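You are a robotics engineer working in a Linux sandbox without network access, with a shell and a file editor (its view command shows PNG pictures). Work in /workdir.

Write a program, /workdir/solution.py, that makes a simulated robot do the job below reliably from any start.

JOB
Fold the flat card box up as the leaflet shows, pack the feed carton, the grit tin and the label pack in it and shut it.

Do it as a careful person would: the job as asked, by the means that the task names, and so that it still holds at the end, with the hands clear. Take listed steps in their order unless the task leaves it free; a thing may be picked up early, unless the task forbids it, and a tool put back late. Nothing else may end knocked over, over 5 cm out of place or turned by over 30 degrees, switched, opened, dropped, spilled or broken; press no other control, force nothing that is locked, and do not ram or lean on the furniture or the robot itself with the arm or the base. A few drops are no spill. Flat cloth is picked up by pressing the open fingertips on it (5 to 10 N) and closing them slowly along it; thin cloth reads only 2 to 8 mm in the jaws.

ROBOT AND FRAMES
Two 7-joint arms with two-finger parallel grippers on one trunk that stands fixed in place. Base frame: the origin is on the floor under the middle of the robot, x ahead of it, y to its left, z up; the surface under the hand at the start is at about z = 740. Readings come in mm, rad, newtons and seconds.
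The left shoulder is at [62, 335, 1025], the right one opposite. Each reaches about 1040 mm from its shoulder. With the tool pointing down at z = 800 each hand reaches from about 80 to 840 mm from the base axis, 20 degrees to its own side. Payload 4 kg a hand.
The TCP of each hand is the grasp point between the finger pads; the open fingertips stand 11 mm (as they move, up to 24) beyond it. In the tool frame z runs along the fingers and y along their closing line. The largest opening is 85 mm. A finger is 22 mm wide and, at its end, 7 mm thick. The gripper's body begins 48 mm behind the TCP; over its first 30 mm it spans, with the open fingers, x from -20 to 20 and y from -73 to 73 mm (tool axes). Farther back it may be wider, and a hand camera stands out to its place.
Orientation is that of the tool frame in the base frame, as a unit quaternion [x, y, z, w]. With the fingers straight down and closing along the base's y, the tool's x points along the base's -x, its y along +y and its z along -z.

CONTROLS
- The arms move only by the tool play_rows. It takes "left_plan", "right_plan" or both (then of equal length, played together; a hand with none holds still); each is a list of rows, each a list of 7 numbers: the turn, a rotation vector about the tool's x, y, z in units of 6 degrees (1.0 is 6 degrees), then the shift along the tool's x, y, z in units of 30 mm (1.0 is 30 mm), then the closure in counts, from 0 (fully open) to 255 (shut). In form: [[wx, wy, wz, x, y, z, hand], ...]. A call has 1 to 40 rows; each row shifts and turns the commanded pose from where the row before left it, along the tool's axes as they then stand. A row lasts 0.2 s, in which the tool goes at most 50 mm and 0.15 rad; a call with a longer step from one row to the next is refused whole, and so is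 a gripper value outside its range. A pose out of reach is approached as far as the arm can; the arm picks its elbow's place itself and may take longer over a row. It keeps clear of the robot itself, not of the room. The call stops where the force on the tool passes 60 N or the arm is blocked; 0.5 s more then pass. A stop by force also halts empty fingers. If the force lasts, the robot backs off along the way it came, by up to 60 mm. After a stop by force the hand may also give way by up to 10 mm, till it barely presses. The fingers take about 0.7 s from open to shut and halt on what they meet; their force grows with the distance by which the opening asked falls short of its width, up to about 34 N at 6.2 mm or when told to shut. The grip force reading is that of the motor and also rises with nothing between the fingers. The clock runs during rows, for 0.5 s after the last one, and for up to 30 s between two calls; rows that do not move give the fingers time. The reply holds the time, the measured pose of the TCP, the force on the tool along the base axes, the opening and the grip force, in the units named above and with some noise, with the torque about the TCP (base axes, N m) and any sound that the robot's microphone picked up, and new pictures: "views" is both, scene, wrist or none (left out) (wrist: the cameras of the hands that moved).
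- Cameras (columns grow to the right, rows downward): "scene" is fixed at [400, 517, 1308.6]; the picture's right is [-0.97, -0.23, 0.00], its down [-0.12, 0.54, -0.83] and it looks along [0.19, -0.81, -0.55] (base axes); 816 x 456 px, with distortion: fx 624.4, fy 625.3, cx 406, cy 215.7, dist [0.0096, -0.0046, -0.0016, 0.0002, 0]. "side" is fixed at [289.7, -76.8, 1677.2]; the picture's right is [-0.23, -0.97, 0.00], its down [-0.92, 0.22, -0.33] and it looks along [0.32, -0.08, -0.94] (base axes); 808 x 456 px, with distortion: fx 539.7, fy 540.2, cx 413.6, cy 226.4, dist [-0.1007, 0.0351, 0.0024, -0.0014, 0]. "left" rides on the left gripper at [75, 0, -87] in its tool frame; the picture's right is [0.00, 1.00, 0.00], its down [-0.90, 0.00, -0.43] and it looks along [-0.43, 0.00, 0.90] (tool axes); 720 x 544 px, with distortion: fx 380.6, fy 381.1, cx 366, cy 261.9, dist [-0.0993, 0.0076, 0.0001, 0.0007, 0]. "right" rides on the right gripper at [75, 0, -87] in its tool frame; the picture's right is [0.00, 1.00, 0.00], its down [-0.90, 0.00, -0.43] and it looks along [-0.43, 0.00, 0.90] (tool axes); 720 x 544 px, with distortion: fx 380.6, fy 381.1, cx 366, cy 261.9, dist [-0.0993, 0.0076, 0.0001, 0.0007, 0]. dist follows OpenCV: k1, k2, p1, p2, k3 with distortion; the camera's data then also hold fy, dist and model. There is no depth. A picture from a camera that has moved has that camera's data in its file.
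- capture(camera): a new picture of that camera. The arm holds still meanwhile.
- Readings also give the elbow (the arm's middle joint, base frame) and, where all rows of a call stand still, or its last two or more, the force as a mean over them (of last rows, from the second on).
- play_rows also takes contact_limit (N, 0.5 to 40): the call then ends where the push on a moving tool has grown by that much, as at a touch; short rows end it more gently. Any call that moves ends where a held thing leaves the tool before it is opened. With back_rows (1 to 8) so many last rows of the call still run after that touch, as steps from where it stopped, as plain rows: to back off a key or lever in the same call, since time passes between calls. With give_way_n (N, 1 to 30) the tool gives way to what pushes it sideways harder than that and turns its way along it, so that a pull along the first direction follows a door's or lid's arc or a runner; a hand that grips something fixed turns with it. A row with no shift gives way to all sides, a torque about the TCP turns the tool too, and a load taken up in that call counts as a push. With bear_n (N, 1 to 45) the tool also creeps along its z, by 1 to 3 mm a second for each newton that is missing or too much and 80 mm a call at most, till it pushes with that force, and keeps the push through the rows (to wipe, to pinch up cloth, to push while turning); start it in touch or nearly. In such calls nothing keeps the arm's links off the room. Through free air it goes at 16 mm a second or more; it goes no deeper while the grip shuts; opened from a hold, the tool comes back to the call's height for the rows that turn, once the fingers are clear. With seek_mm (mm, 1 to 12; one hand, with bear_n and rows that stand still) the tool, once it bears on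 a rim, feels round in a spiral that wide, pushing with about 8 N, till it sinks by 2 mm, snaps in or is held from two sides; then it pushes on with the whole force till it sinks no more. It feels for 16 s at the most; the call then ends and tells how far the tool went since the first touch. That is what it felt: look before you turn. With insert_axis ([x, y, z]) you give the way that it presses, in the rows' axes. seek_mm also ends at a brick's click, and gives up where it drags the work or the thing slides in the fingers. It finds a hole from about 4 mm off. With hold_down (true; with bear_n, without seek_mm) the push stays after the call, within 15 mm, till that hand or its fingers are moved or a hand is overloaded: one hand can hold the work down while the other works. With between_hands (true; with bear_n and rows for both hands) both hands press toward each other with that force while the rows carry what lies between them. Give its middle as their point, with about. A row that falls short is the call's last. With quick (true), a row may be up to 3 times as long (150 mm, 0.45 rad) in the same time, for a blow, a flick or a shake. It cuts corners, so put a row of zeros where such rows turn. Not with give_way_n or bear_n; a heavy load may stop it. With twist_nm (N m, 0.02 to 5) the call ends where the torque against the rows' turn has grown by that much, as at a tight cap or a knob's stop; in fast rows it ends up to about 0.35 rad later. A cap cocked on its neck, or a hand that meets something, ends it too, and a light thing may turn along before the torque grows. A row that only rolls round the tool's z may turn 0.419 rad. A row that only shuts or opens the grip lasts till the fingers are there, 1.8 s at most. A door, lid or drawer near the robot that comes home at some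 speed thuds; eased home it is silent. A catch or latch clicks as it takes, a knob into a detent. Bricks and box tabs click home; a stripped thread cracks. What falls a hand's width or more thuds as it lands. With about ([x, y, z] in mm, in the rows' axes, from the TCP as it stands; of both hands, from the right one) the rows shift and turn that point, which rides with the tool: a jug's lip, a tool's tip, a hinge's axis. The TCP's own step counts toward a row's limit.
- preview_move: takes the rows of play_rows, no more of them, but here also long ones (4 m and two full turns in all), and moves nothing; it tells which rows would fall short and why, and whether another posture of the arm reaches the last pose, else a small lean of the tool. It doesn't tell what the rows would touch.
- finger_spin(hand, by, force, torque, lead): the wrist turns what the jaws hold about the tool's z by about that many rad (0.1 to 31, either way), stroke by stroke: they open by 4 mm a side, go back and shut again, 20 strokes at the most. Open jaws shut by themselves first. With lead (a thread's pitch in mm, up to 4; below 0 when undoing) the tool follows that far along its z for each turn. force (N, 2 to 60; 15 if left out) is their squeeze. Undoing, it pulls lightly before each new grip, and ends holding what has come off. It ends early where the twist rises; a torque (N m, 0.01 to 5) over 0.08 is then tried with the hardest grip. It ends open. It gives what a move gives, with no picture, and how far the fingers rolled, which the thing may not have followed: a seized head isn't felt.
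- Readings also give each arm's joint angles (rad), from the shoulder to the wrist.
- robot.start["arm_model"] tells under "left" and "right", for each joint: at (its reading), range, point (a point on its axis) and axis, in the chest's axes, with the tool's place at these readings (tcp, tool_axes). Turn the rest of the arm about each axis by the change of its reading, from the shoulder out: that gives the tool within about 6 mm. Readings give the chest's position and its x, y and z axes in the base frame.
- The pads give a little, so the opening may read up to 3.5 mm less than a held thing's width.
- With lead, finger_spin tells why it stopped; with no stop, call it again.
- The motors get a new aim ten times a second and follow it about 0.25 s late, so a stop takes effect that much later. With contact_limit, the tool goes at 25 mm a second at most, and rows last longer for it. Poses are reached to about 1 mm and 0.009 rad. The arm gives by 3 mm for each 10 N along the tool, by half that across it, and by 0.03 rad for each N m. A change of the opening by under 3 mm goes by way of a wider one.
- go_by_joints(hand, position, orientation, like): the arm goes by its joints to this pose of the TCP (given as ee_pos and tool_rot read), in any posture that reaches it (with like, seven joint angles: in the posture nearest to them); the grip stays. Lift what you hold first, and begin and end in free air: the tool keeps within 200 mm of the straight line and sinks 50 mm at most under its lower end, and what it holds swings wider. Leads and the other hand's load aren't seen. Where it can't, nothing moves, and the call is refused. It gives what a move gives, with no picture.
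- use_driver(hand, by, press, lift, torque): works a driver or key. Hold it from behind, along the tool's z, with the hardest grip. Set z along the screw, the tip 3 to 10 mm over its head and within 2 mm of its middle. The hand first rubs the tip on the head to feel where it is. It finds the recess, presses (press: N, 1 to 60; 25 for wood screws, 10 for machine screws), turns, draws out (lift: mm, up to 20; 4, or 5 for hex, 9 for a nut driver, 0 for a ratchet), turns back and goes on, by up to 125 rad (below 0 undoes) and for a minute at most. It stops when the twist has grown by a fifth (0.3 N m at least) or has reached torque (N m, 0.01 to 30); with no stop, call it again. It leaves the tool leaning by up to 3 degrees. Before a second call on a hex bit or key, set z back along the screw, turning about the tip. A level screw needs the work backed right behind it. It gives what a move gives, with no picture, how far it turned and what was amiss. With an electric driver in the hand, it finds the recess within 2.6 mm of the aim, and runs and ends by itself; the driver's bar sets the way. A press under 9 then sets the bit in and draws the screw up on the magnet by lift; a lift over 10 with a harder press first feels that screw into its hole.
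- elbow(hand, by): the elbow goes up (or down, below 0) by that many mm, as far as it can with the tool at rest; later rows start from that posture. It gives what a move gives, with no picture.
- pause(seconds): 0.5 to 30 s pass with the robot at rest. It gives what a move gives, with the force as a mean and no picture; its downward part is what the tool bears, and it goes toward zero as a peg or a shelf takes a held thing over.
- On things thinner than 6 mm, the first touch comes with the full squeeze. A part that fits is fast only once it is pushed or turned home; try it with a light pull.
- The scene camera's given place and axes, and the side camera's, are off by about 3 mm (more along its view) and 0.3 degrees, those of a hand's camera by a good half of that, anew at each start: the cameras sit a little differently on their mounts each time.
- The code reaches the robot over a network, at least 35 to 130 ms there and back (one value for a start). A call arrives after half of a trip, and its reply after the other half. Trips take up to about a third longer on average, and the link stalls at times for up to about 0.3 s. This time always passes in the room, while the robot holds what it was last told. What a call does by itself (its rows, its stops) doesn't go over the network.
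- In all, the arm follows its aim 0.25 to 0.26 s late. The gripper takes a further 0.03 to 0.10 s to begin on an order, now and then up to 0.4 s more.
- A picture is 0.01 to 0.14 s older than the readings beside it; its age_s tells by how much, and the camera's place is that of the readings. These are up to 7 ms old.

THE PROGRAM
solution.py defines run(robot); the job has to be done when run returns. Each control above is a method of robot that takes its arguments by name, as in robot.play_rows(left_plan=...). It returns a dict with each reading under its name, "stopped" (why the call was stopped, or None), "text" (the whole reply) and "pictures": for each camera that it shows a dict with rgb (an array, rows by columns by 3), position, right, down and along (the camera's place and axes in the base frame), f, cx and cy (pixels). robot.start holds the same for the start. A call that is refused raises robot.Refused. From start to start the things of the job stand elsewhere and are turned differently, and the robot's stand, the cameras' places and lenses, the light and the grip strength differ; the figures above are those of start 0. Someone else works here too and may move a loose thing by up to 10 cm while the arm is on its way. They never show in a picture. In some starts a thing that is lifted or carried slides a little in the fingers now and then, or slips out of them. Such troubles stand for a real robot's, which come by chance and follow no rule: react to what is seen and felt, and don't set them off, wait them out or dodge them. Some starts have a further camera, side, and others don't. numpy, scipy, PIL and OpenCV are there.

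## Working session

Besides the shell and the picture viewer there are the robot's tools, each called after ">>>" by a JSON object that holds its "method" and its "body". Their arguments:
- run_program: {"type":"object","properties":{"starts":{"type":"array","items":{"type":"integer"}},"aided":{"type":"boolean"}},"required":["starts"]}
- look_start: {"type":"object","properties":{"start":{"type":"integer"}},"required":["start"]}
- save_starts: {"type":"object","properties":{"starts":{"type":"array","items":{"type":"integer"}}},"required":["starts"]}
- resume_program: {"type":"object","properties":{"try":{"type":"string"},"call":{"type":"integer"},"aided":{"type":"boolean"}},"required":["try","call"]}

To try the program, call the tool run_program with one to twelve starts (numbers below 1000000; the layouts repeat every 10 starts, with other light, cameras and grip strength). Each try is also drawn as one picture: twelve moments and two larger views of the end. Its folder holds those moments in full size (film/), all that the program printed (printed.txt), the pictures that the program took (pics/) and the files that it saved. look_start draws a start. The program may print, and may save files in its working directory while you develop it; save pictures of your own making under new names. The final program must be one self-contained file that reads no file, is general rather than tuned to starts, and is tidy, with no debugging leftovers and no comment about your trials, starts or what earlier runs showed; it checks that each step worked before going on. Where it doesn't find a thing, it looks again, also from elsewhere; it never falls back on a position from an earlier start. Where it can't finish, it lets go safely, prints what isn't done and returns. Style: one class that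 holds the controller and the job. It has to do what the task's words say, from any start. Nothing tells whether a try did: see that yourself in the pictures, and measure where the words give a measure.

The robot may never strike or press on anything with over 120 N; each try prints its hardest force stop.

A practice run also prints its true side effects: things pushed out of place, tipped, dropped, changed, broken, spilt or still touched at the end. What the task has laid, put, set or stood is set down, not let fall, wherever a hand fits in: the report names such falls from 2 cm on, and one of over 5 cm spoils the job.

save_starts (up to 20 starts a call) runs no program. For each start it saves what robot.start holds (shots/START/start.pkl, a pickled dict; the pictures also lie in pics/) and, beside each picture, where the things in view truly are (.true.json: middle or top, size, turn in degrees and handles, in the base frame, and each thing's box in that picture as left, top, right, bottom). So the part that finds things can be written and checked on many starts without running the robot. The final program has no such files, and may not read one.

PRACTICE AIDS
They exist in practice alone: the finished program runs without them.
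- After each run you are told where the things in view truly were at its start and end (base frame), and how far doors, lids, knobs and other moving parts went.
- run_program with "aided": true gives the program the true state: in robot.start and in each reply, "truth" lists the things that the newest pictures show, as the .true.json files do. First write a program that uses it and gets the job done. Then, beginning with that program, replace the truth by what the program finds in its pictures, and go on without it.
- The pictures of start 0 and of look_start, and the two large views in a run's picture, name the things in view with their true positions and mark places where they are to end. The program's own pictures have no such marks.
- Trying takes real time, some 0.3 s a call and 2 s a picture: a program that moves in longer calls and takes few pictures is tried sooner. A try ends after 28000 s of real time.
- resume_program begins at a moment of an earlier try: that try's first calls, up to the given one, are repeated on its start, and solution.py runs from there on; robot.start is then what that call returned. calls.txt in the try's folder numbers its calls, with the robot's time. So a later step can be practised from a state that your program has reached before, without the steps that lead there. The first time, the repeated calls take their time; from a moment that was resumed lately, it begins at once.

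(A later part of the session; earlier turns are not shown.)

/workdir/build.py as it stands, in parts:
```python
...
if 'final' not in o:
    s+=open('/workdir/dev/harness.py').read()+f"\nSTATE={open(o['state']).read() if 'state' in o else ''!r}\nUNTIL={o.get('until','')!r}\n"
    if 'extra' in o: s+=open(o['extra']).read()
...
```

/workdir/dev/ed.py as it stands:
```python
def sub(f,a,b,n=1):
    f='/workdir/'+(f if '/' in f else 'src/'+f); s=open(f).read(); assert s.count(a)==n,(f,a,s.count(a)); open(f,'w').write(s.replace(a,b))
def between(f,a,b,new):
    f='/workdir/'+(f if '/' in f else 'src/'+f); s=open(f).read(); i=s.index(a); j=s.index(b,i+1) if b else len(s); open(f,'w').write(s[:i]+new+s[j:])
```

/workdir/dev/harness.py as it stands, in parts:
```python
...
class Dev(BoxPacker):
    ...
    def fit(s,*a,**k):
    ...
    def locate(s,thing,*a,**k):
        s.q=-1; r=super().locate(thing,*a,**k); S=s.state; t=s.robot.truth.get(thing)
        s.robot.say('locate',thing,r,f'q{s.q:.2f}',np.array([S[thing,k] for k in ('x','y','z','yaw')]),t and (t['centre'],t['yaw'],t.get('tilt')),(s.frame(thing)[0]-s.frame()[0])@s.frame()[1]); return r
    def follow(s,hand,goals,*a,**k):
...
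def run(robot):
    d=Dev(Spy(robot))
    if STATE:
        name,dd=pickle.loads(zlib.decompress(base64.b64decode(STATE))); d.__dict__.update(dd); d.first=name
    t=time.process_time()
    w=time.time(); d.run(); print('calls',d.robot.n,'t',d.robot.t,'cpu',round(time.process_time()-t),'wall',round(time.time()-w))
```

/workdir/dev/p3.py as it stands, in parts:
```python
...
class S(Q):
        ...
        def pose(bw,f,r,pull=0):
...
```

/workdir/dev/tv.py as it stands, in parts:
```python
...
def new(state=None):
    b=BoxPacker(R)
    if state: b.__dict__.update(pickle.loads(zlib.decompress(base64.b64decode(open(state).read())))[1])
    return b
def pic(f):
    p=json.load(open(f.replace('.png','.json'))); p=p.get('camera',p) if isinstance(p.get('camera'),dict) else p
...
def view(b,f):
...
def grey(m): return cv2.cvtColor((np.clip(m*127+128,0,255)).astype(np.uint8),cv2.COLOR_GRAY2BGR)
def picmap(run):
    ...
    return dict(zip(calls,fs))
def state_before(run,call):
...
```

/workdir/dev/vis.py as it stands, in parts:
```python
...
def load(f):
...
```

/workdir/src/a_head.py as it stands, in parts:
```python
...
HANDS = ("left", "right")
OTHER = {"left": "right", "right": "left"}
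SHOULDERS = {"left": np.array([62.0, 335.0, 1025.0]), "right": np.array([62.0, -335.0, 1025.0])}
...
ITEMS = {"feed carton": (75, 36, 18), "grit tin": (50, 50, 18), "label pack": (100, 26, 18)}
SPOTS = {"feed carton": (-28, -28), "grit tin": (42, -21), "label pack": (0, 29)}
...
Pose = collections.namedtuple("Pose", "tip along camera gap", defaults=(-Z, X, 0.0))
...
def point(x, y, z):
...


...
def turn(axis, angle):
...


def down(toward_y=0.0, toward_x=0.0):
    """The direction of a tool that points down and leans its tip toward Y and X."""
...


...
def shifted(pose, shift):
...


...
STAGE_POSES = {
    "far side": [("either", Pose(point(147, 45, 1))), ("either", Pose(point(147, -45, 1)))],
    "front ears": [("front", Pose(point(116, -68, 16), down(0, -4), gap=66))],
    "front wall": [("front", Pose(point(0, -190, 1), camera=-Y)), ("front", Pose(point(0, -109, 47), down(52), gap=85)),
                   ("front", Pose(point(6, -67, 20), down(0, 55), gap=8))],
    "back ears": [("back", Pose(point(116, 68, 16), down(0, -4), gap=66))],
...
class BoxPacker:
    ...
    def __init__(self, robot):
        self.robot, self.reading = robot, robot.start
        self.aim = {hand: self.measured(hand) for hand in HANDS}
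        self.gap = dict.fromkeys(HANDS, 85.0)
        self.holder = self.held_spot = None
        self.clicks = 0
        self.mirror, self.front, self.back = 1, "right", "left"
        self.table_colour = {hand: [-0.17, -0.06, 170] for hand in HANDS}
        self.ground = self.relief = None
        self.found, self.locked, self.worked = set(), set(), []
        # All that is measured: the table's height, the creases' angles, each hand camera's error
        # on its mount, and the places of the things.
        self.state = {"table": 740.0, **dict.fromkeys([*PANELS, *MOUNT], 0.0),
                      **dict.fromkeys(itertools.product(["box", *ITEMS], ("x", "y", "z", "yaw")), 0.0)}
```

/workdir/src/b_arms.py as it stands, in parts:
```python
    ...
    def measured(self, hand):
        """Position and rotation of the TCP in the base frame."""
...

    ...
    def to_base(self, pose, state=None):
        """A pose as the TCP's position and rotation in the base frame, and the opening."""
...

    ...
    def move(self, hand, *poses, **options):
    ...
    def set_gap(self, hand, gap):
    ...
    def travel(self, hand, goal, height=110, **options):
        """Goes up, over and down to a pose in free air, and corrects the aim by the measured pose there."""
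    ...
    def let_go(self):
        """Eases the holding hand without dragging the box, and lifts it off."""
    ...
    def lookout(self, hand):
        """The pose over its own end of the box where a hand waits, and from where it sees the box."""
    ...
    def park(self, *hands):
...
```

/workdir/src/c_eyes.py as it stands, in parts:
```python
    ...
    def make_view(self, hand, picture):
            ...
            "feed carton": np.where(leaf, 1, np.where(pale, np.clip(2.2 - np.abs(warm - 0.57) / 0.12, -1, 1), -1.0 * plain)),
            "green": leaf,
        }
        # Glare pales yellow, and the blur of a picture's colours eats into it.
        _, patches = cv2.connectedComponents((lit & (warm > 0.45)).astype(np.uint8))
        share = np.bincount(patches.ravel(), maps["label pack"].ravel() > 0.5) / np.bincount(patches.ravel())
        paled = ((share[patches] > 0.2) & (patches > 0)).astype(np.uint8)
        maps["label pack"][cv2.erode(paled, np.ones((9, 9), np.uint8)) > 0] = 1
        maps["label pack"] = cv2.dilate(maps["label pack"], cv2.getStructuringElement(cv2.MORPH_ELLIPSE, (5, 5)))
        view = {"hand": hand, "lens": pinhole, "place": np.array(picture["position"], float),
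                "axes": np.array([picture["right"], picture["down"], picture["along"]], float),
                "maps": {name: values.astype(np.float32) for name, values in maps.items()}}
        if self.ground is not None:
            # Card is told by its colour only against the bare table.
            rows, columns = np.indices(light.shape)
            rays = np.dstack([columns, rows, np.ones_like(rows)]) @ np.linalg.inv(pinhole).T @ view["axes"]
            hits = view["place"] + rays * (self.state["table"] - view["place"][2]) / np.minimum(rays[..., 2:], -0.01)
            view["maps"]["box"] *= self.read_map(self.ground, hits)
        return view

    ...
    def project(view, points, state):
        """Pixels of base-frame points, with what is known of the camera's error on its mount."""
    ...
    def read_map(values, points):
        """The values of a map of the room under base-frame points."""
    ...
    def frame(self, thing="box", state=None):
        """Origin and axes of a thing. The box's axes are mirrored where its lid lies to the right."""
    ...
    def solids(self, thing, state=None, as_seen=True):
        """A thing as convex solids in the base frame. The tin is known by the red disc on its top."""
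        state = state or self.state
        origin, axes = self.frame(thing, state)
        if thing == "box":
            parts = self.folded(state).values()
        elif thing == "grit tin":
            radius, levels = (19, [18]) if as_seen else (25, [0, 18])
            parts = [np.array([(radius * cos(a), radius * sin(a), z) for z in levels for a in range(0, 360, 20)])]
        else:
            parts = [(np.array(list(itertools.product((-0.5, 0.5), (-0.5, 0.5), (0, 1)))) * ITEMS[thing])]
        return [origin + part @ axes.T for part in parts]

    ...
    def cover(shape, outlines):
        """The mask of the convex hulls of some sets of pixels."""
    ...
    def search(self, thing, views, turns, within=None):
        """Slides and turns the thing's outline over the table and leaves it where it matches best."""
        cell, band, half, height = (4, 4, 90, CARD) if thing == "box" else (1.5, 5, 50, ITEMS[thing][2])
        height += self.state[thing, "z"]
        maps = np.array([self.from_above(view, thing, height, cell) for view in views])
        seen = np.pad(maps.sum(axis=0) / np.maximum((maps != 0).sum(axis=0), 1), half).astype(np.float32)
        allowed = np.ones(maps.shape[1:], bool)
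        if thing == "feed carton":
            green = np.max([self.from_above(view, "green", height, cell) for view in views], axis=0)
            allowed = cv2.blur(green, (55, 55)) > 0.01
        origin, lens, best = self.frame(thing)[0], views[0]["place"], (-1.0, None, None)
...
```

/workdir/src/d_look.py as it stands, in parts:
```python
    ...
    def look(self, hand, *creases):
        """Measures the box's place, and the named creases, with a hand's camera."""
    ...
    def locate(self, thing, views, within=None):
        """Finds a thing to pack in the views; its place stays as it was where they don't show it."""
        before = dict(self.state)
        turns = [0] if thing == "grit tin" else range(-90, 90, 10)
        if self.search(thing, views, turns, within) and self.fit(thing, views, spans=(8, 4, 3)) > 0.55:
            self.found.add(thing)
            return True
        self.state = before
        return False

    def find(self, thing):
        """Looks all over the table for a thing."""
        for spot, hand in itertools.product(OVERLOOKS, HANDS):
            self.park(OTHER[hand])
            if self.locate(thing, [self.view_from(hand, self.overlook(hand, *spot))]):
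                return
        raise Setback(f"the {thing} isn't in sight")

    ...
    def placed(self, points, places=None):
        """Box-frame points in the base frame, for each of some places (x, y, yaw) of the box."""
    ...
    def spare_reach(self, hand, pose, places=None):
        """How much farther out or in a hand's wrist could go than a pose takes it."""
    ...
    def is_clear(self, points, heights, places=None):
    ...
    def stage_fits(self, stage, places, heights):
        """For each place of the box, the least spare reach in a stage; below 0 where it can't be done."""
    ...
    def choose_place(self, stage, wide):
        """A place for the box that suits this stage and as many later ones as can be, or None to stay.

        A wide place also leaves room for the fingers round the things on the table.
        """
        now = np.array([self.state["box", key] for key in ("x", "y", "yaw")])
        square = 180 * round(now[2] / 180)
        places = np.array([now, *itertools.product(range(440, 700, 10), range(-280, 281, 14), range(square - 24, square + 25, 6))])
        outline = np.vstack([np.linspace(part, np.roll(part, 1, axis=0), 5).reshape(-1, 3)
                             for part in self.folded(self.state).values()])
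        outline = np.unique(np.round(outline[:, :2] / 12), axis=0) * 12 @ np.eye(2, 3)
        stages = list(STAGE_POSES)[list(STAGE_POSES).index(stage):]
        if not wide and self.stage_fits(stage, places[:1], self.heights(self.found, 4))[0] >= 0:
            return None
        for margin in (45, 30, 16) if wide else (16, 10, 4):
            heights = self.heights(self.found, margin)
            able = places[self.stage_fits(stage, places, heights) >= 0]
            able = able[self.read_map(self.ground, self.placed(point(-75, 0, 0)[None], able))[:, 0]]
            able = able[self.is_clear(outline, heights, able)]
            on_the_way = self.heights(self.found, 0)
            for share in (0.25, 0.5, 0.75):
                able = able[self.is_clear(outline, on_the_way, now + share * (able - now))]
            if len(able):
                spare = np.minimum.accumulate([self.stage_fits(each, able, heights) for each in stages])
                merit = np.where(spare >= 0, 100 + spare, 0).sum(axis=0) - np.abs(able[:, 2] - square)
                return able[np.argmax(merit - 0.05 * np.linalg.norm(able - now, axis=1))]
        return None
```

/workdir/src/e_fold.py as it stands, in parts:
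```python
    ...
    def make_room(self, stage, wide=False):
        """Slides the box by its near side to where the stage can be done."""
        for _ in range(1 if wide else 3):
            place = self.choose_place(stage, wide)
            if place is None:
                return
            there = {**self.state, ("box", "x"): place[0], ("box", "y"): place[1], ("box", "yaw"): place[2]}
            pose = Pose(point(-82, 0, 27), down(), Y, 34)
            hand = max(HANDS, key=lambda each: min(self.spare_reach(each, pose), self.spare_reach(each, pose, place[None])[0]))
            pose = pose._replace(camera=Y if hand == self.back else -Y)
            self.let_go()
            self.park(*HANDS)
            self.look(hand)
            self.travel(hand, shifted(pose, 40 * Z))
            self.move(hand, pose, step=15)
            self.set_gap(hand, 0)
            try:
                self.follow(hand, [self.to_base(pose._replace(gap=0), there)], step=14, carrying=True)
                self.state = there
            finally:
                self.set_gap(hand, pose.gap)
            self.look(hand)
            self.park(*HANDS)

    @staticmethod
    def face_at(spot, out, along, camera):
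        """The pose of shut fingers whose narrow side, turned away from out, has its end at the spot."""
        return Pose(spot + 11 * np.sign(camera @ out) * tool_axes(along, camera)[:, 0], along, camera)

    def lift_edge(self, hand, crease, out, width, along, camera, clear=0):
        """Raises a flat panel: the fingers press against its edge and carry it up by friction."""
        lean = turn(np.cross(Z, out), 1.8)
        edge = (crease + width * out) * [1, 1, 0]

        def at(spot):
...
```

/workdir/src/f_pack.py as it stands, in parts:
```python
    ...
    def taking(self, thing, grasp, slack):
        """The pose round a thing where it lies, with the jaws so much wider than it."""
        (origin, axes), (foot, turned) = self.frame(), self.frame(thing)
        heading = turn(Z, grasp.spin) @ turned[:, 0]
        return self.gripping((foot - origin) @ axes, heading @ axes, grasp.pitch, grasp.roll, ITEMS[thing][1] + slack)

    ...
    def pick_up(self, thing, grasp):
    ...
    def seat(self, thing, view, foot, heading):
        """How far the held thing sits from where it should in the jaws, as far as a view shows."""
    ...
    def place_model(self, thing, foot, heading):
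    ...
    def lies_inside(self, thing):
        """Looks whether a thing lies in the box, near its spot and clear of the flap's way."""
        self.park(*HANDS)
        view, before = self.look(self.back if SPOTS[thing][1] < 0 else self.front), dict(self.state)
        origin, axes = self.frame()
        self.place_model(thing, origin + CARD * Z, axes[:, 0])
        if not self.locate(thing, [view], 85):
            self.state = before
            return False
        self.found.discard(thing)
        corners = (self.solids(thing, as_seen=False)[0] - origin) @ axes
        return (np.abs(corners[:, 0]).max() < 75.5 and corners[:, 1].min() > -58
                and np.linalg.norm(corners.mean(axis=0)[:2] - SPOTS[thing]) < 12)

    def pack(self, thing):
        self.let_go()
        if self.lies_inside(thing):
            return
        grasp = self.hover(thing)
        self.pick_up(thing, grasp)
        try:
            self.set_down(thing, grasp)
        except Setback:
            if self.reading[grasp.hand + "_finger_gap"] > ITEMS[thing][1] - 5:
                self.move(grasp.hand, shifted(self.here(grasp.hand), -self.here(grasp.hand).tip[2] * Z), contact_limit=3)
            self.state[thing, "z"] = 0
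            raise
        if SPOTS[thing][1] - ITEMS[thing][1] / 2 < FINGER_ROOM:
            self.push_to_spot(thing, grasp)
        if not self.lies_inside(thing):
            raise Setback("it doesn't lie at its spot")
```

View /tmp/a.png

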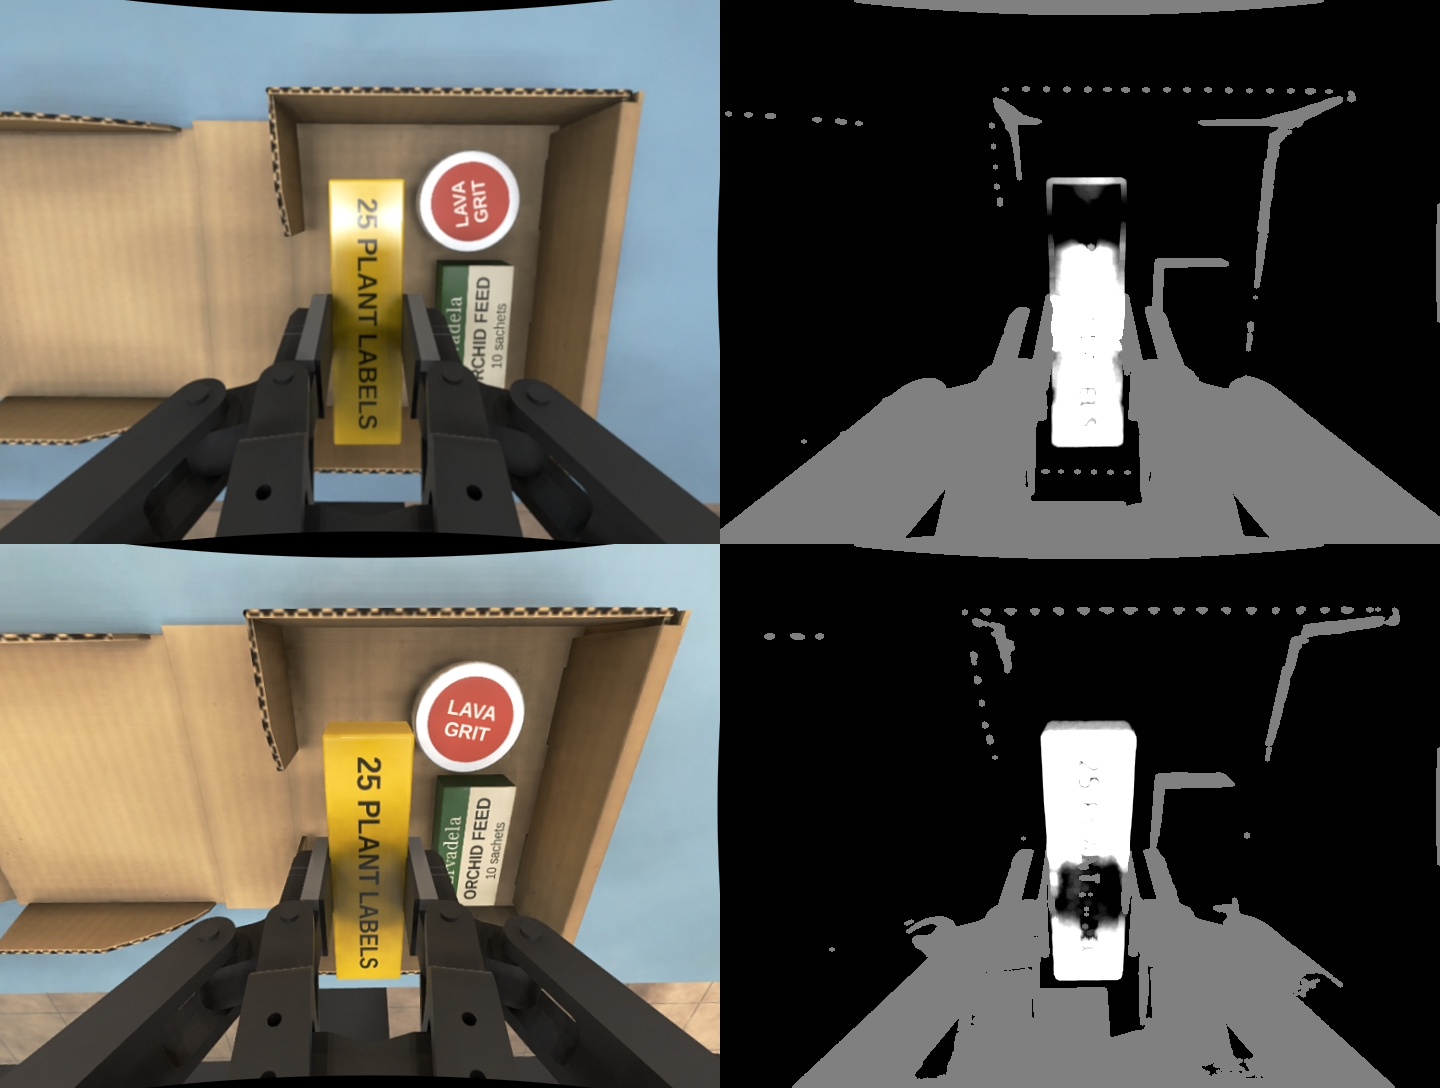

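```bash
cd /workdir; for r in 054_start7 054_start19; do grep -B6 -A3 "left the tool" runs/$r/log.txt | grep -v retreat | cut -c1-170 | grep -A4 -B5 "set_down\|truth" | head -24; echo; done; cat dev/locs.py; grep -h DROP runs/055_*/printed.txt | sed 's/np.float64//; s/array//' | cut -c1-90 | awk '{print}' | sed -E 's/\(([-0-9]+)\.[0-9]+\)/\1/'
```

```text
223   pick_up l tip[ 223.4 -227.7   28.9] d[-0.8  0.6 -0.6] F[ 0.1 -0.6 -0.8] g48.7
224   pick_up l tip[ 223.5 -227.9    1.4] d[-0.6  0.5 -0.1] F[-1.   0.9  0.6] g48.7
225   pick_up l tip[ 223.5 -227.8    1.7] d[-0.6  0.5  0.2] F[-0.3 -0.4 -0.9] g39.7
226   pick_up l tip[ 223.5 -227.8    0.7] d[-0.6  0.5  0.3] F[-0.1 -0.1  0.4] g36.2
227    ! stopped in row 8 (left hand): the held thing left the tool; the commanded pose is now the measured one
227   set_down l tip[ 147.  -163.2   61.8] d[-1.5 -0.4  0.3] F[-0.3  0.1 -0.9] g29.2
228         truth  fl[-0.2 -0.1  1.9] y-1 t0 fe[ 207.2 -215.2    8.9] y-21 t0 gr[219.4  49.5   8.9] y-20 t0 la[ 299.  -133.6    8.9] y52 t0
228 RETREAT <run_path>.Setback: stopped in row 8 (left hand): the held thing left the tool; the commanded pose is now the measured one
230   travel r tip[-68.3 248.5 195.8] d[-0.2 -1.4  0.8] F[ 0.3  0.7 -0.9] g0.1

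247   pick_up r tip[130.5 -34.   30.9] d[ 0.4 -1.   1.4] F[-0.4  0.6  0.5] g62.4
248   pick_up r tip[129.7 -32.6   3.1] d[-0.4  0.4  1.6] F[-0.3 -0.9 -0.3] g62.4
249   pick_up r tip[129.6 -32.5   2.4] d[-0.5  0.5  0.9] F[ 0.2 -0.   0.1] g53.5
250   pick_up r tip[129.6 -32.5   0.8] d[-0.5  0.5  1.2] F[ 0.3 -0.1  1.1] g49.3
251   set_down r tip[102.9 -23.3  62.5] d[-1.1  0.7  1. ] F[-0.7  0.4  0.1] g42.3
252         truth  fl[ 0.6 -0.   1. ] y0 t0 fe[-26.6 -25.8  12. ] y0 t0 gr[139.4 -23.    9. ] y89 t0 la[171.3 106.8   9. ] y-69 t0
253    ! stopped in row 1 (right hand): the held thing left the tool; the commanded pose is now the measured one
253   set_down r tip[102.8 -22.9  62.2] d[ 59.8 -19.9  -2.3] F[ 1.1 -0.  -0.9] g42.3
254         truth  fl[ 0.6 -0.   1. ] y0 t0 fe[-26.6 -25.8  12. ] y0 t0 gr[139.4 -23.    9. ] y89 t0 la[171.3 106.8   9. ] y-69 t0
254 RETREAT <run_path>.Setback: stopped in row 1 (right hand): the held thing left the tool; the commanded pose is now the measured one
256   travel l tip[ -67.5 -169.2  195.5] d[0.4 0.7 0.5] F[ 0.3 -0.2 -0.3] g0.0
--
289   travel r tip[170.6 105.5  81. ] d[-1.6 -1.1 -0.5] F[0.3 0.4 0.2] g38.9
--
291   pick_up r tip[171.5 106.5  30.6] d[-0.2 -0.7  1.1] F[-0.4  0.3  0.1] g38.9
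292   pick_up r tip[170.3 108.3   1.7] d[-1.4  1.2  0.2] F[ 0.1 -0.5 -0.2] g38.9
293   pick_up r tip[171.4 107.8   2.1] d[-0.3  0.6  0.6] F[-0.2 -0.6 -0.2] g29.9
294   pick_up r tip[171.3 107.4   1.7] d[-0.3  0.3  0.9] F[ 0.3 -0.   0.4] g26.0
295    ! stopped in row 6 (right hand): the held thing left the tool; the commanded pose is now the measured one
295   set_down r tip[120.3  83.2  61. ] d[ 0.1 -0.5 -0.5] F[-0.7  0.2 -0.9] g19.1
296         truth  fl[ 0.9 -0.4  1. ] y0 t0 fe[-26.2 -26.3  12. ] y0 t0 gr[ 44.8 -20.6  12. ] y88 t0 la[150.4  95.9   9. ] y-69 t0
296 RETREAT <run_path>.Setback: stopped in row 6 (right hand): the held thing left the tool; the commanded pose is now the measured one
298   travel l tip[ -67.9 -170.1  195.8] d[ 0.  -0.1  0.8] F[-0.1 -0.2 -0.2] g0.0
--

exec(open('dev/tv.py').read())
import ast
runs=sorted(r[5:] for a in sys.argv[1:] for r in glob.glob(f'runs/{a}_start*'))
bad=[]; stats={}
for run in runs:
    pm=picmap(run)
    for l in open(f'runs/{run}/log.txt'):
        m=re.match(r'(\d+) locate (\w+ \w+) (\w+) q(\S+) \[.*?\] \((\[.*?\]), (\S+), ',l)
        if not m or int(m[1])<15 or m[4]=='-1.00': continue
        c,t=int(m[1]),m[2]; ctr=ast.literal_eval(m[5]); yaw=float(m[6])
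        b=new(state_before(run,c-1)); v=view(b,pm[c])
        b.state.update({(t,'x'):ctr[0]+15,(t,'y'):ctr[1]-15,(t,'z'):ctr[2]-749,(t,'yaw'):yaw+25})
        fit=b.fit; q=[0]
        def f(*a,**k): q.append(fit(*a,**k)); return q[-1]
        b.fit=f
        ok=b.locate(t,[v],140)
        e=(b.frame(t)[0]-ctr)@turn(Z,yaw); ey=(b.state[t,'yaw']-yaw+90)%180-90 if t!='grit tin' else 0
        stats.setdefault((t,ctr[2]>750),[]).append((ok,max(q),e[0],e[1],ey))
        if not ok or max(q)<0.8 or np.hypot(*e[:2])>4:
            print(run,c,t,ok,np.round(q[1:],2).tolist(),e[:2],round(ey,1)); 
            p=b.project(v,b.frame(t)[0][None],b.state)[0].astype(int); x,y=np.clip(p[0]-110,0,500),np.clip(p[1]-110,0,324)
            bad.append(np.vstack([draw(b,v,[t])[y:y+220,x:x+220],draw(b,v,[t],grey(v['maps'][t]))[y:y+220,x:x+220]]))
for k,s in stats.items(): s=np.array(s,float); print(k,len(s),'ok',s[:,0].sum(),'minq',s[:,1].min().round(2),'maxerr',np.abs(s[:,2:]).max(0))
if bad: cv2.imwrite('/tmp/o.png',np.hstack(bad[::max(1,len(bad)//6)][:7]))
  DROP feed carton (([115.7, 189.6,   8.9]), -34, 0)
  DROP grit tin (([69.3, 18.6, 26.9]), -62, 85)
  DROP label pack (([106.8, -18.7,  40.9]), -14, 42)
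  DROP feed carton (([ 119.6, -136.3,    8.8]), 82, 0)
  DROP grit tin (([125.4, -60.4,   8.8]), -15, 0)
  DROP label pack (([173.6,   9.8,   8.8]), 52, 0)
  DROP feed carton (([ 252.1, -225.5,    8.8]), 18, 0)
  DROP grit tin (([ 142.1, -115.9,    8.8]), -7, 0)
  DROP label pack (([112.3,  74.8,  12.8]), 63, 90)
  DROP feed carton (([ 37. , 105.6,  20.9]), 32, 90)
  DROP grit tin (([59. ,  9.1, 26.9]), -82, 83)
  DROP label pack (([ 86. , -99.2,   8.9]), 12, 0)
  DROP feed carton (([ 47.3, 102.2,  11.8]), 35, 0)
  DROP grit tin (([115.9,  97. ,   8.8]), -34, 0)
  DROP label pack (([ 7.8, 38.5, 15.8]), 0, 90)
  DROP feed carton (([ 162.2, -144.2,    8.9]), 51, 0)
  DROP grit tin (([90.6,  3.3, 23.9]), -89, 87)
  DROP label pack (([142.2, 168.1,   8.9]), -60, 0)
  DROP feed carton (([ 216.4, -235.7,    9. ]), -19, 0)
  DROP grit tin (([110.5,  34.1,   9. ]), -20, 0)
  DROP label pack (([156.6, -39. ,   9. ]), 39, 0)
  DROP feed carton (([ 182.8, -137.9,    8.8]), -21, 0)
  DROP grit tin (([44.6, -9.6, 26.8]), 83, 83)
  DROP label pack (([50.2, 29.1, 38.8]), 30, 35)
  DROP feed carton (([ 39.1, -47.2,  20.9]), -1, 90)
  DROP grit tin (([112.1,  -5.6,   8.9]), -77, 0)
  DROP label pack (([48.6, 98.4, 15.9]), -30, 90)
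  DROP label pack (([ 45.1, 104.7,  15.9]), -29, 90)
```

```bash
cd /workdir; cat > /tmp/a.py <<'E'
exec(open('dev/tv.py').read())
import ast
cases=[]
for run in sorted(r[5:] for r in glob.glob('runs/055_start*')):
    seen=set()
    for l in open(f'runs/{run}/log.txt'):
        m=re.match(r'(\d+) locate (\w+ \w+) (\w+) q(\S+) \[.*?\] \((\[.*?\]), (\S+), (\d+)\)',l)
        if m and int(m[7])>10: cases.append((run,int(m[1]),m[2],ast.literal_eval(m[5]),float(m[6]),int(m[7])))
pickle.dump(cases,open('/tmp/cases.pkl','wb'))
tiles=[];done={}
for run,c,t,ctr,yaw,tilt in cases:
    if t=='feed carton' and run[-2:]!='24' or t=='label pack' and tilt==90: continue
    k=(run,t); done[k]=done.get(k,0)+1
    if done[k] not in (1,2,4): continue
    pm=picmap(run); b=new(state_before(run,c-1)); v=view(b,pm[c])
    p=b.project(v,np.array([ctr]),b.state)[0].astype(int); x,y=np.clip(p[0]-80,0,560),np.clip(p[1]-80,0,384)
    im=cv2.resize(v['bgr'][y:y+160,x:x+160],(200,200)); cv2.putText(im,f'{run[-2:]} {c}',(2,14),0,.5,(0,0,255),1); tiles.append(im)
tiles+=[tiles[0]*0]*(-len(tiles)%6)
cv2.imwrite('/tmp/a.png',np.vstack([np.hstack(tiles[i:i+6]) for i in range(0,len(tiles),6)]))
E
python3 /tmp/a.py
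```

```text
(no output)
```

View /tmp/a.png

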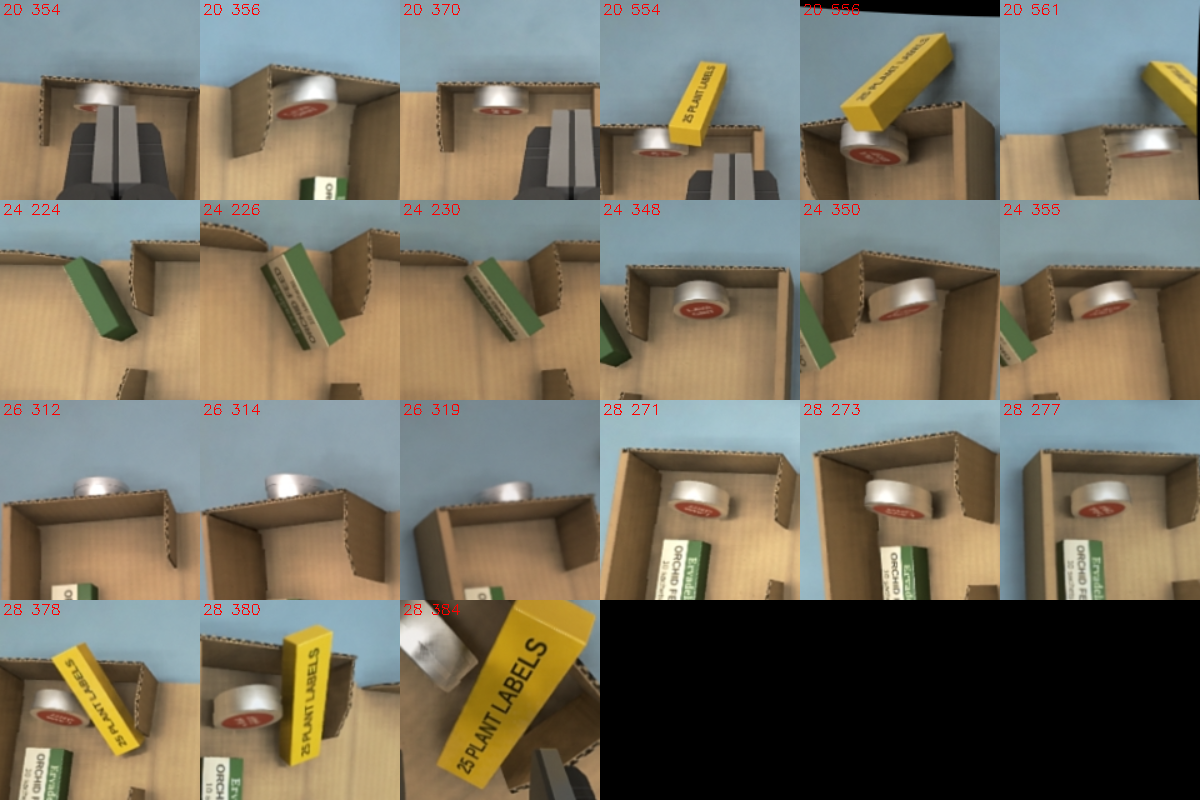

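```bash
cd /workdir; python3 - <<'E'
exec(open('dev/ed.py').read())
# label holes
sub('c_eyes.py','''        maps["label pack"] = cv2.dilate(maps["label pack"], cv2.getStructuringElement(cv2.MORPH_ELLIPSE, (5, 5)))
''','''        maps["label pack"] = cv2.dilate(maps["label pack"], cv2.getStructuringElement(cv2.MORPH_ELLIPSE, (5, 5)))
        patches = cv2.findContours((maps["label pack"] > 0.1).astype(np.uint8), cv2.RETR_EXTERNAL, cv2.CHAIN_APPROX_SIMPLE)[0]
        maps["label pack"][cv2.erode(self.cover(light.shape, patches), np.ones((5, 5), np.uint8)) > 0] = 1
''')
# stance
sub('a_head.py','''        self.found, self.locked, self.worked = set(), set(), []''','''        self.found, self.upset, self.locked, self.worked = set(), set(), set(), []''')
sub('a_head.py','("x", "y", "z", "yaw")), 0.0)}','("x", "y", "z", "yaw", "on edge")), 0.0)}')
sub('c_eyes.py','''    @staticmethod
    def folded(state):''','''    def size(self, thing):
        """Length, width and height of a thing to pack, the way it stands."""
        length, width, height = ITEMS[thing]
        return (length, height, width) if self.state[thing, "on edge"] else (length, width, height)

    @staticmethod
    def folded(state):''')
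sub('c_eyes.py','(0, 1)))) * ITEMS[thing])]','(0, 1)))) * self.size(thing))]')
sub('c_eyes.py','(1.5, 5, 50, ITEMS[thing][2])','(1.5, 5, 50, self.size(thing)[2])')
between('d_look.py','        before = dict(self.state)\n        turns =','    def find(self','''        before, best = self.state, (0.55, None)
        turns = [0] if thing == "grit tin" else range(-90, 90, 10)
        for on_edge in range(2 if thing in self.upset - {"grit tin"} else 1):
            self.state = {**before, (thing, "on edge"): on_edge}
            quality = self.search(thing, views, turns, within) and self.fit(thing, views, spans=(8, 4, 3))
            best = (quality, self.state) if quality > best[0] else best
        self.state = best[1] or before
        if best[1]:
            self.found.add(thing)
        return best[1] is not None

''')
s=open('src/f_pack.py').read().replace('ITEMS[thing]','self.size(thing)'); open('src/f_pack.py','w').write(s)
sub('f_pack.py','''        self.pick_up(thing, grasp)
        try:''','''        self.pick_up(thing, grasp)
        self.upset.add(thing)
        try:''')
sub('f_pack.py','''            raise
        if SPOTS''','''            raise
        self.upset.discard(thing)
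        if SPOTS''')
# sliding
between('e_fold.py','            there = {**self.state','    @staticmethod\n    def face_at','''            pose = Pose(point(-82, 0, 27), down(), Y, 34)
            hand = max(HANDS, key=lambda each: min(self.spare_reach(each, pose), self.spare_reach(each, pose, place[None])[0]))
            self.let_go()
            self.park(*HANDS)
            self.look(hand)
            self.slide_box(hand, pose._replace(camera=Y if hand == self.back else -Y), place)
            self.look(hand)
            self.park(*HANDS)

    def slide_box(self, hand, pose, place):
        """Grips the box at a pose and slides it toward a place (x, y, yaw), with the other hand out of the way."""
        keys, other = [("box", key) for key in ("x", "y", "yaw")], OTHER[hand]
        there = {**self.state, **dict(zip(keys, place))}
        start, goal, aside = self.to_base(pose), self.to_base(pose._replace(gap=0), there), self.to_base(self.lookout(other), there)
        if (aside[0] - self.aim[other][0]) @ Y * SHOULDERS[other][1] > 0:
            self.follow(other, [aside])
        self.travel(hand, shifted(pose, 40 * Z))
        self.move(hand, pose, step=15)
        self.set_gap(hand, 0)
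        try:
            self.follow(hand, [goal], step=14, carrying=True)
        finally:
            short = np.linalg.norm(goal[0] - self.measured(hand)[0]) / max(np.linalg.norm(goal[0] - start[0]), 20)
            self.state.update({key: there[key] + short * (self.state[key] - there[key]) for key in keys})
            self.set_gap(hand, pose.gap)

''')
between('d_look.py','        for margin in (45, 30, 16)',None,'''        places = places[self.read_map(self.ground, self.placed(point(-75, 0, 0)[None], places))[:, 0]]
        on_the_way, best = self.heights(self.found, 0), (-np.inf, None)
        for margin in (45, 30, 16) if wide else (16, 10, 4):
            heights = self.heights(self.found, margin)
            able = places[self.stage_fits(stage, places, heights) >= 0]
            able = able[self.is_clear(outline, heights, able)]
            for share in (0.25, 0.5, 0.75):
                able = able[self.is_clear(outline, on_the_way, now + share * (able - now))]
            if len(able):
                spare = np.minimum.accumulate([self.stage_fits(each, able, heights) for each in stages])
                merit = (np.where(spare >= 0, 100 + spare, 0).sum(axis=0) + 14 * margin
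                         - np.abs(able[:, 2] - square) - 0.1 * np.linalg.norm(able - now, axis=1))
                best = (merit.max(), able[merit.argmax()]) if merit.max() > best[0] else best
        return best[1]
''')
sub('dev/tv.py',"read())))[1])\n","read())))[1])\n    for t in ITEMS: b.state.setdefault((t,'on edge'),0)\n")
sub('dev/harness.py',"d.__dict__.update(dd);","dd['state']={**d.state,**dd['state']}; d.__dict__.update(dd);")
sub('dev/harness.py',"for k in ('x','y','z','yaw')]),t and","for k in ('x','y','z','yaw','on edge')]),t and")
E
cat > /tmp/a.py <<'E'
exec(open('dev/tv.py').read())
for run,c in (('056_start39',73),('056_start30',36),('056_start30',98),('056_start30',168),('056_start31',133),('056_start37',36),('056_start35',65),('056_start32',40),('056_start33',38),('056_start34',36),('056_start36',35)):
    b=new(state_before(run,c)); st=[l.split('place ')[1] for l in open(f'runs/{run}/log.txt') if l.startswith(f'{c} place')][0].strip()
    p=b.choose_place(st.split(' [')[0],False); print(run,st,p,[int(b.stage_fits(s,p[None],b.heights(b.found,4))[0]) for s in STAGE_POSES])
run='056_start31'; pm=picmap(run); b=new(state_before(run,241)); v=view(b,pm[241]); O,A=b.frame()
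print(b.seat('label pack',v,O+A@point(0,29,63),A[:,0])@A)
seen={}
for run,c,t,ctr,yaw,tilt in pickle.load(open('/tmp/cases.pkl','rb')):
    if t=='grit tin' or tilt!=90 or seen.get((run,t),0)>5 or (run,c,t) in seen: continue
    seen[run,t]=seen.get((run,t),0)+1; seen[run,c,t]=1
    b=new(state_before(run,c-1)); b.upset={t}; v=view(b,picmap(run)[c]); fit=b.fit; q=[]
    def f(*a,**k): q.append(fit(*a,**k)); return q[-1]
    b.fit=f; ok=b.locate(t,[v]); print(run[-2:],c,t[:4],ok,b.state[t,'on edge'],np.round(q,2).tolist(),((b.frame(t)[0]-ctr)@turn(Z,yaw))[:2],round((b.state[t,'yaw']-yaw+90)%180-90),end=' | ')
E
python3 /tmp/a.py; python3 dev/locs.py 054 | tail
```

```text
056_start39 front wall [ 580. -266.  198.] [540. -98. 186.] [-100, -100, 17, 60, 47, 60, 37]
056_start30 far side [ 510. -280.  384.] [ 510. -280.  384.] [60, 60, 3, -21, -100, -109, -67]
056_start30 front wall [ 550. -182.  384.] [ 550. -154.  384.] [-100, 50, 16, 22, 60, -40, 0]
056_start30 back ears [ 440. -182.  348.] [ 440. -182.  348.] [60, 60, -100, 3, 60, 17, 45]
056_start31 wings [520. -42.   0.] [520. -42.   0.] [28, 60, 3, 44, 60, 60, 60]
056_start37 far side [ 550. -112.  198.] [ 550. -112.  198.] [29, 28, 25, 44, 19, 22, 24]
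056_start35 front wall [530. -70. 354.] [530. -70. 354.] [32, 60, 7, 9, 60, 41, 60]
056_start32 far side [550. -70. 198.] [550. -70. 198.] [22, 47, 25, 31, 17, 36, 50]
056_start33 far side [ 530. -154.  198.] [ 530. -154.  198.] [60, 23, 5, 60, 10, 24, 10]
056_start34 far side [530. -84.   0.] [530. -84.   0.] [35, 60, 13, 15, 60, 29, 58]
056_start36 far side [530.  56. 192.] [530.  56. 192.] [31, 60, 5, 4, 44, 53, 60]
[-24.1   1.    0. ]
23 344 labe True 1 [0.89, 1.0] [1.7 0.7] 0 | 23 346 labe True 1 [0.8, 0.83] [1.7 1.3] 0 | 23 348 labe True 1 [0.47, 0.6] [-0.7  4. ] -1 | 23 351 labe True 1 [0.71, 1.0] [1.7 0.5] 0 | 23 354 labe True 1 [0.48, 0.65] [-1.1  4. ] -1 | 23 367 labe True 1 [0.98, 1.0] [1.5 0.8] 0 | 24 224 feed True 1 [0.49, 0.98] [3.3 1.6] 1 | 24 226 feed True 1 [0.53, 0.86] [-0.4 -2.2] 0 | 24 228 feed False 0 [] [232.9  33.8] 56 | 24 230 feed True 1 [0.51, 0.79] [ 0.7 -1.2] 0 | 24 233 feed True 1 [0.46, 0.98] [3.2 1.3] 1 | 24 236 feed True 1 [0.54, 0.77] [ 0.4 -2.3] 1 | 25 345 labe True 1 [0.96, 1.0] [1.7 2.3] 1 | 25 347 labe True 0 [0.94, 0.0] [1.  6.4] 1 | 25 349 labe True 1 [0.42, 1.0] [ 0.3 -0.1] 1 | 25 352 labe True 1 [0.69, 0.74] [ 2.2 -2.8] 0 | 25 355 labe True 1 [0.38, 1.0] [-1.7 -0.2] 1 | 25 368 labe True 0 [1.0, 1.0] [1.5 4. ] 0 | 29 226 feed True 1 [0.52, 0.62] [-1. -2.] 2 | 29 228 feed True 1 [0.58, 0.69] [-1.4 -5. ] 1 | 29 230 feed False 0 [] [-103.4  -78.1] -17 | 29 232 feed False 0 [0.45, 0.53] [-103.4  -78.1] -17 | 29 235 feed True 1 [0.5, 0.59] [-1.4 -2.5] 2 | 29 238 feed False 0 [0.43] [-103.4  -78.1] -17 | 29 397 labe True 1 [0.56, 1.0] [0.1 3.2] 0 | 29 399 labe True 1 [0.94, 1.0] [ 2.2 -3.4] 0 | 29 401 labe True 1 [0.43, 0.99] [-4.   2.8] 0 | 29 404 labe True 1 [0.85, 1.0] [ 2.5 -2. ] 0 | 29 407 labe True 1 [0.43, 0.97] [-4.4  2.8] 0 | 29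 420 labe True 1 [0.56, 1.0] [0.3 3.1] 0 | ('feed carton', False) 15 ok 15.0 minq 0.87 maxerr [1.7 1.2 1.8]
('feed carton', True) 10 ok 10.0 minq 0.95 maxerr [1.2 2.1 1.9]
('grit tin', False) 15 ok 15.0 minq 1.0 maxerr [1.2 1.9 0. ]
('grit tin', True) 10 ok 10.0 minq 1.0 maxerr [0.9 1.3 0. ]
('label pack', False) 16 ok 16.0 minq 0.86 maxerr [1.5 1.8 0.8]
('label pack', True) 10 ok 10.0 minq 1.0 maxerr [2.3 1.6 1.3]
```

```bash
cd /workdir; cat > /tmp/a.py <<'E'
exec(open('dev/tv.py').read())
run='056_start31'; pm=picmap(run); b=new(state_before(run,241)); v=view(b,pm[241]); O,A=b.frame()
m=v['maps']['label pack']
np.set_printoptions(precision=2)
print(m[174:190,365]); print(m[200,324:338]); print(m[200,398:410])
rgb=cv2.GaussianBlur(v['bgr'][...,::-1].astype(np.float32),(0,0),.7); red,green=np.moveaxis(-np.diff(np.log(rgb+8),axis=2),2,0); tr,tg,tl=b.table_colour['right']
hue=red-tr-green+tg
for n,(y,x) in dict(glare=(195,365),glare2=(215,345),yellow=(260,340),card=(150,365),card2=(200,315),lid=(250,100),cream=(280,505),white=(160,470)).items(): print(n,rgb[y,x].round(),round(float(red[y,x]-tr),2),round(float(green[y,x]-tg),2),round(float(hue[y,x]),2))
b.place_model('label pack',O+A@point(0,29,63),A[:,0]); print(b.fit('label pack',[v],spans=(24,12,6,3)),(b.frame('label pack')[0]-O)@A)
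E
python3 /tmp/a.py
```

```text
[-1.   -1.   -1.    0.07  0.82  1.    1.    1.    1.    0.65  0.09 -0.32 -0.45 -0.45 -0.47 -0.5 ]
[-1.   -1.   -0.66 -0.24 -0.24 -0.24 -0.24 -0.24 -0.76 -1.   -1.   -1.   -1.   -1.  ]
[-1.   -1.   -1.   -0.94 -0.9  -0.87 -0.83 -0.9  -0.9  -1.   -1.   -1.  ]
glare [251. 223. 126.] 0.31 0.65 -0.35
glare2 [255. 255. 255.] 0.19 0.11 0.08
yellow [198. 161.  71.] 0.39 0.87 -0.47
card [142. 122.  97.] 0.34 0.32 0.01
card2 [98. 83. 65.] 0.34 0.33 0.02
lid [209. 177. 131.] 0.35 0.39 -0.04
cream [209. 202. 182.] 0.23 0.21 0.02
white [249. 233. 231.] 0.26 0.12 0.14
0.44761904761904764 [-0.98 30.44 63.  ]
```

```bash
cd /workdir; cp src/c_eyes.py /tmp/c_old.py; python3 - <<'E'
exec(open('dev/ed.py').read())
between('c_eyes.py','        # Glare pales yellow','        view = {"hand"','''        # Glare and shade pale parts of the yellow, and the blur of a picture's colours eats into it.
        label = maps["label pack"] = cv2.dilate(maps["label pack"], cv2.getStructuringElement(cv2.MORPH_ELLIPSE, (5, 5)))
        paled = cv2.morphologyEx((yellow & (hue < -0.22)).astype(np.uint8), cv2.MORPH_OPEN, np.ones((3, 3), np.uint8))
        for patch in cv2.findContours(paled, cv2.RETR_EXTERNAL, cv2.CHAIN_APPROX_SIMPLE)[0]:
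            inside = self.cover(light.shape, [patch]) > 0
            if (label[inside] > 0.5).mean() > 0.2:
                label[inside] = 1
''')
E
cat > dev/labels.py <<'E'
exec(open('dev/tv.py').read())
from multiprocessing import Pool
def one(run):
    out=[]; pm=picmap(run); L=open(f'runs/{run}/log.txt').read().split('\n'); stage=''
    for i,l in enumerate(L):
        if '=====' in l: stage=l
        m=re.match(r'(\d+) locate label pack True q(\S+) \[(.*?)\]',l)
        if m and int(m[1]) in pm and 'label' in stage or m and int(m[1])<8:
            c=int(m[1]); x,y,z,yaw=map(float,m[3].split()[:4]); t='label pack'
            b=new(state_before(run,max(c-1,0))); vs=[view(b,pm[k]) for k in ((c-1,c) if c<8 else (c,))]
            b.state.update({(t,'x'):x+15,(t,'y'):y-15,(t,'z'):z,(t,'yaw'):yaw+25}); fit=b.fit; q=[0]
            def f(*a,**k): q.append(fit(*a,**k)); return q[-1]
            b.fit=f; ok=b.locate(t,vs,140 if c>8 else None); e=(b.frame(t)[0][:2]-[x,y])@turn(Z,yaw)[:2,:2]
            out.append((run,c,'loc',ok,round(max(q),2),float(m[2]),e))
        if 'inhand' in l and 'label' in stage:
            c=int(l.split()[0]); b=new(state_before(run,c)); p=pic(pm[c]); v=view(b,pm[c]); O,A=b.frame()
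            tip=np.array(re.search(r'tip\[(.*?)\]',[k for k in L[:i] if 'set_down' in k][-1])[1].split(),float); tip[2]=63
            e=b.seat('label pack',v,O+A@tip,A[:,0])@A; out.append((run,c,'seat',True,round(b.fit('label pack',[v],spans=(3,)),2),0,e[:2]))
    return out
runs=sorted(r[5:] for a in sys.argv[1:] for r in glob.glob(f'runs/{a}_start*'))
R_=sum(Pool(6).map(one,runs),[])
for r in R_:
    if not r[3] or r[4]<0.8 or np.hypot(*r[6])>4: print(*r)
for k in ('loc','seat'): print(k,len([r for r in R_ if r[2]==k]),np.mean([r[4] for r in R_ if r[2]==k]).round(3),np.mean([r[5] for r in R_ if r[2]==k]).round(3))
E
nproc; time python3 dev/labels.py 053 054 056
```

```text
2
053_start0 240 seat True 0.65 0 [ 1.5 -0.4]
053_start1 232 seat True 0.45 0 [ 3.  -2.4]
053_start2 271 seat True 0.46 0 [ 2.6 -2.4]
053_start3 264 seat True 0.41 0 [-1.3 -2.1]
053_start4 229 seat True 0.51 0 [1.5 0.1]
053_start5 266 seat True 0.41 0 [ 0.1 -1.1]
053_start6 299 seat True 0.31 0 [-2.  0.]
053_start8 250 seat True 0.5 0 [-1.9 -1. ]
053_start9 248 seat True 0.33 0 [0.8 0.4]
054_start1 269 loc True 0.75 0.84 [-0.4  0.1]
054_start1 278 seat True 0.46 0 [ 1.8 -1.3]
054_start10 296 loc True 0.74 1.0 [ 0.  -0.1]
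054_start10 305 seat True 0.33 0 [-0.2  0.8]
054_start12 292 seat True 0.63 0 [-2.2  2.4]
054_start13 331 seat True 0.58 0 [ 2.  -1.3]
054_start14 259 seat True 0.33 0 [ 0.8 -0.6]
054_start15 259 seat True 0.4 0 [-0.   1.1]
054_start16 276 seat True 0.69 0 [-0.2 -1.1]
054_start18 258 seat True 0.36 0 [-0.6 -0.1]
054_start19 318 seat True 0.41 0 [-1.7  1.7]
056_start21 6 loc True 0.79 1.0 [3.1 0.5]
056_start21 247 seat True 0.57 0 [0.4 0.3]
056_start30 291 seat True 0.57 0 [ 0.9 -3.1]
056_start31 234 loc True 0.77 0.99 [-0.6 -0.1]
056_start31 241 seat True 0.28 0 [-17.8   0.5]
056_start31 253 loc True 0.72 0.65 [ 0. -0.]
056_start31 275 seat True 0.34 0 [ 2.9 -0.8]
056_start32 298 seat True 0.44 0 [ 2.  -2.2]
056_start33 264 seat True 0.43 0 [0. 0.]
056_start34 254 seat True 0.45 0 [0.3 0.5]
056_start35 237 loc True 0.79 1.0 [ 0.  -0.1]
056_start35 244 seat True 0.63 0 [1.3 1.1]
056_start36 248 seat True 0.48 0 [ 0.4 -0. ]
056_start37 285 seat True 0.62 0 [ 2.2 -0.7]
056_start38 262 seat True 0.5 0 [-2.   0.2]
056_start39 349 seat True 0.34 0 [ 0.7 -0.5]
loc 100 0.968 0.961
seat 31 0.475 0.0
real	0m29.788s
user	0m49.811s
sys	0m7.763s
```

```bash
cd /workdir; cat > /tmp/a.py <<'E'
exec(open('dev/tv.py').read())
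T=[]
for run,c in (('056_start31',241),('056_start31',234),('056_start35',237),('054_start10',296),('054_start1',269)):
    b=new(state_before(run,c)); v=view(b,picmap(run)[c]); m=v['maps']['label pack']; ys,xs=np.nonzero(m>0.5); x=int(np.clip(np.median(xs)-110,0,500)); y=int(np.clip(np.median(ys)-170,0,200))
    T.append(np.vstack([v['bgr'][y:y+320,x:x+220],grey(m)[y:y+320,x:x+220]]))
cv2.imwrite('/tmp/a.png',np.hstack(T))
E
python3 /tmp/a.py
```

```text
(no output)
```

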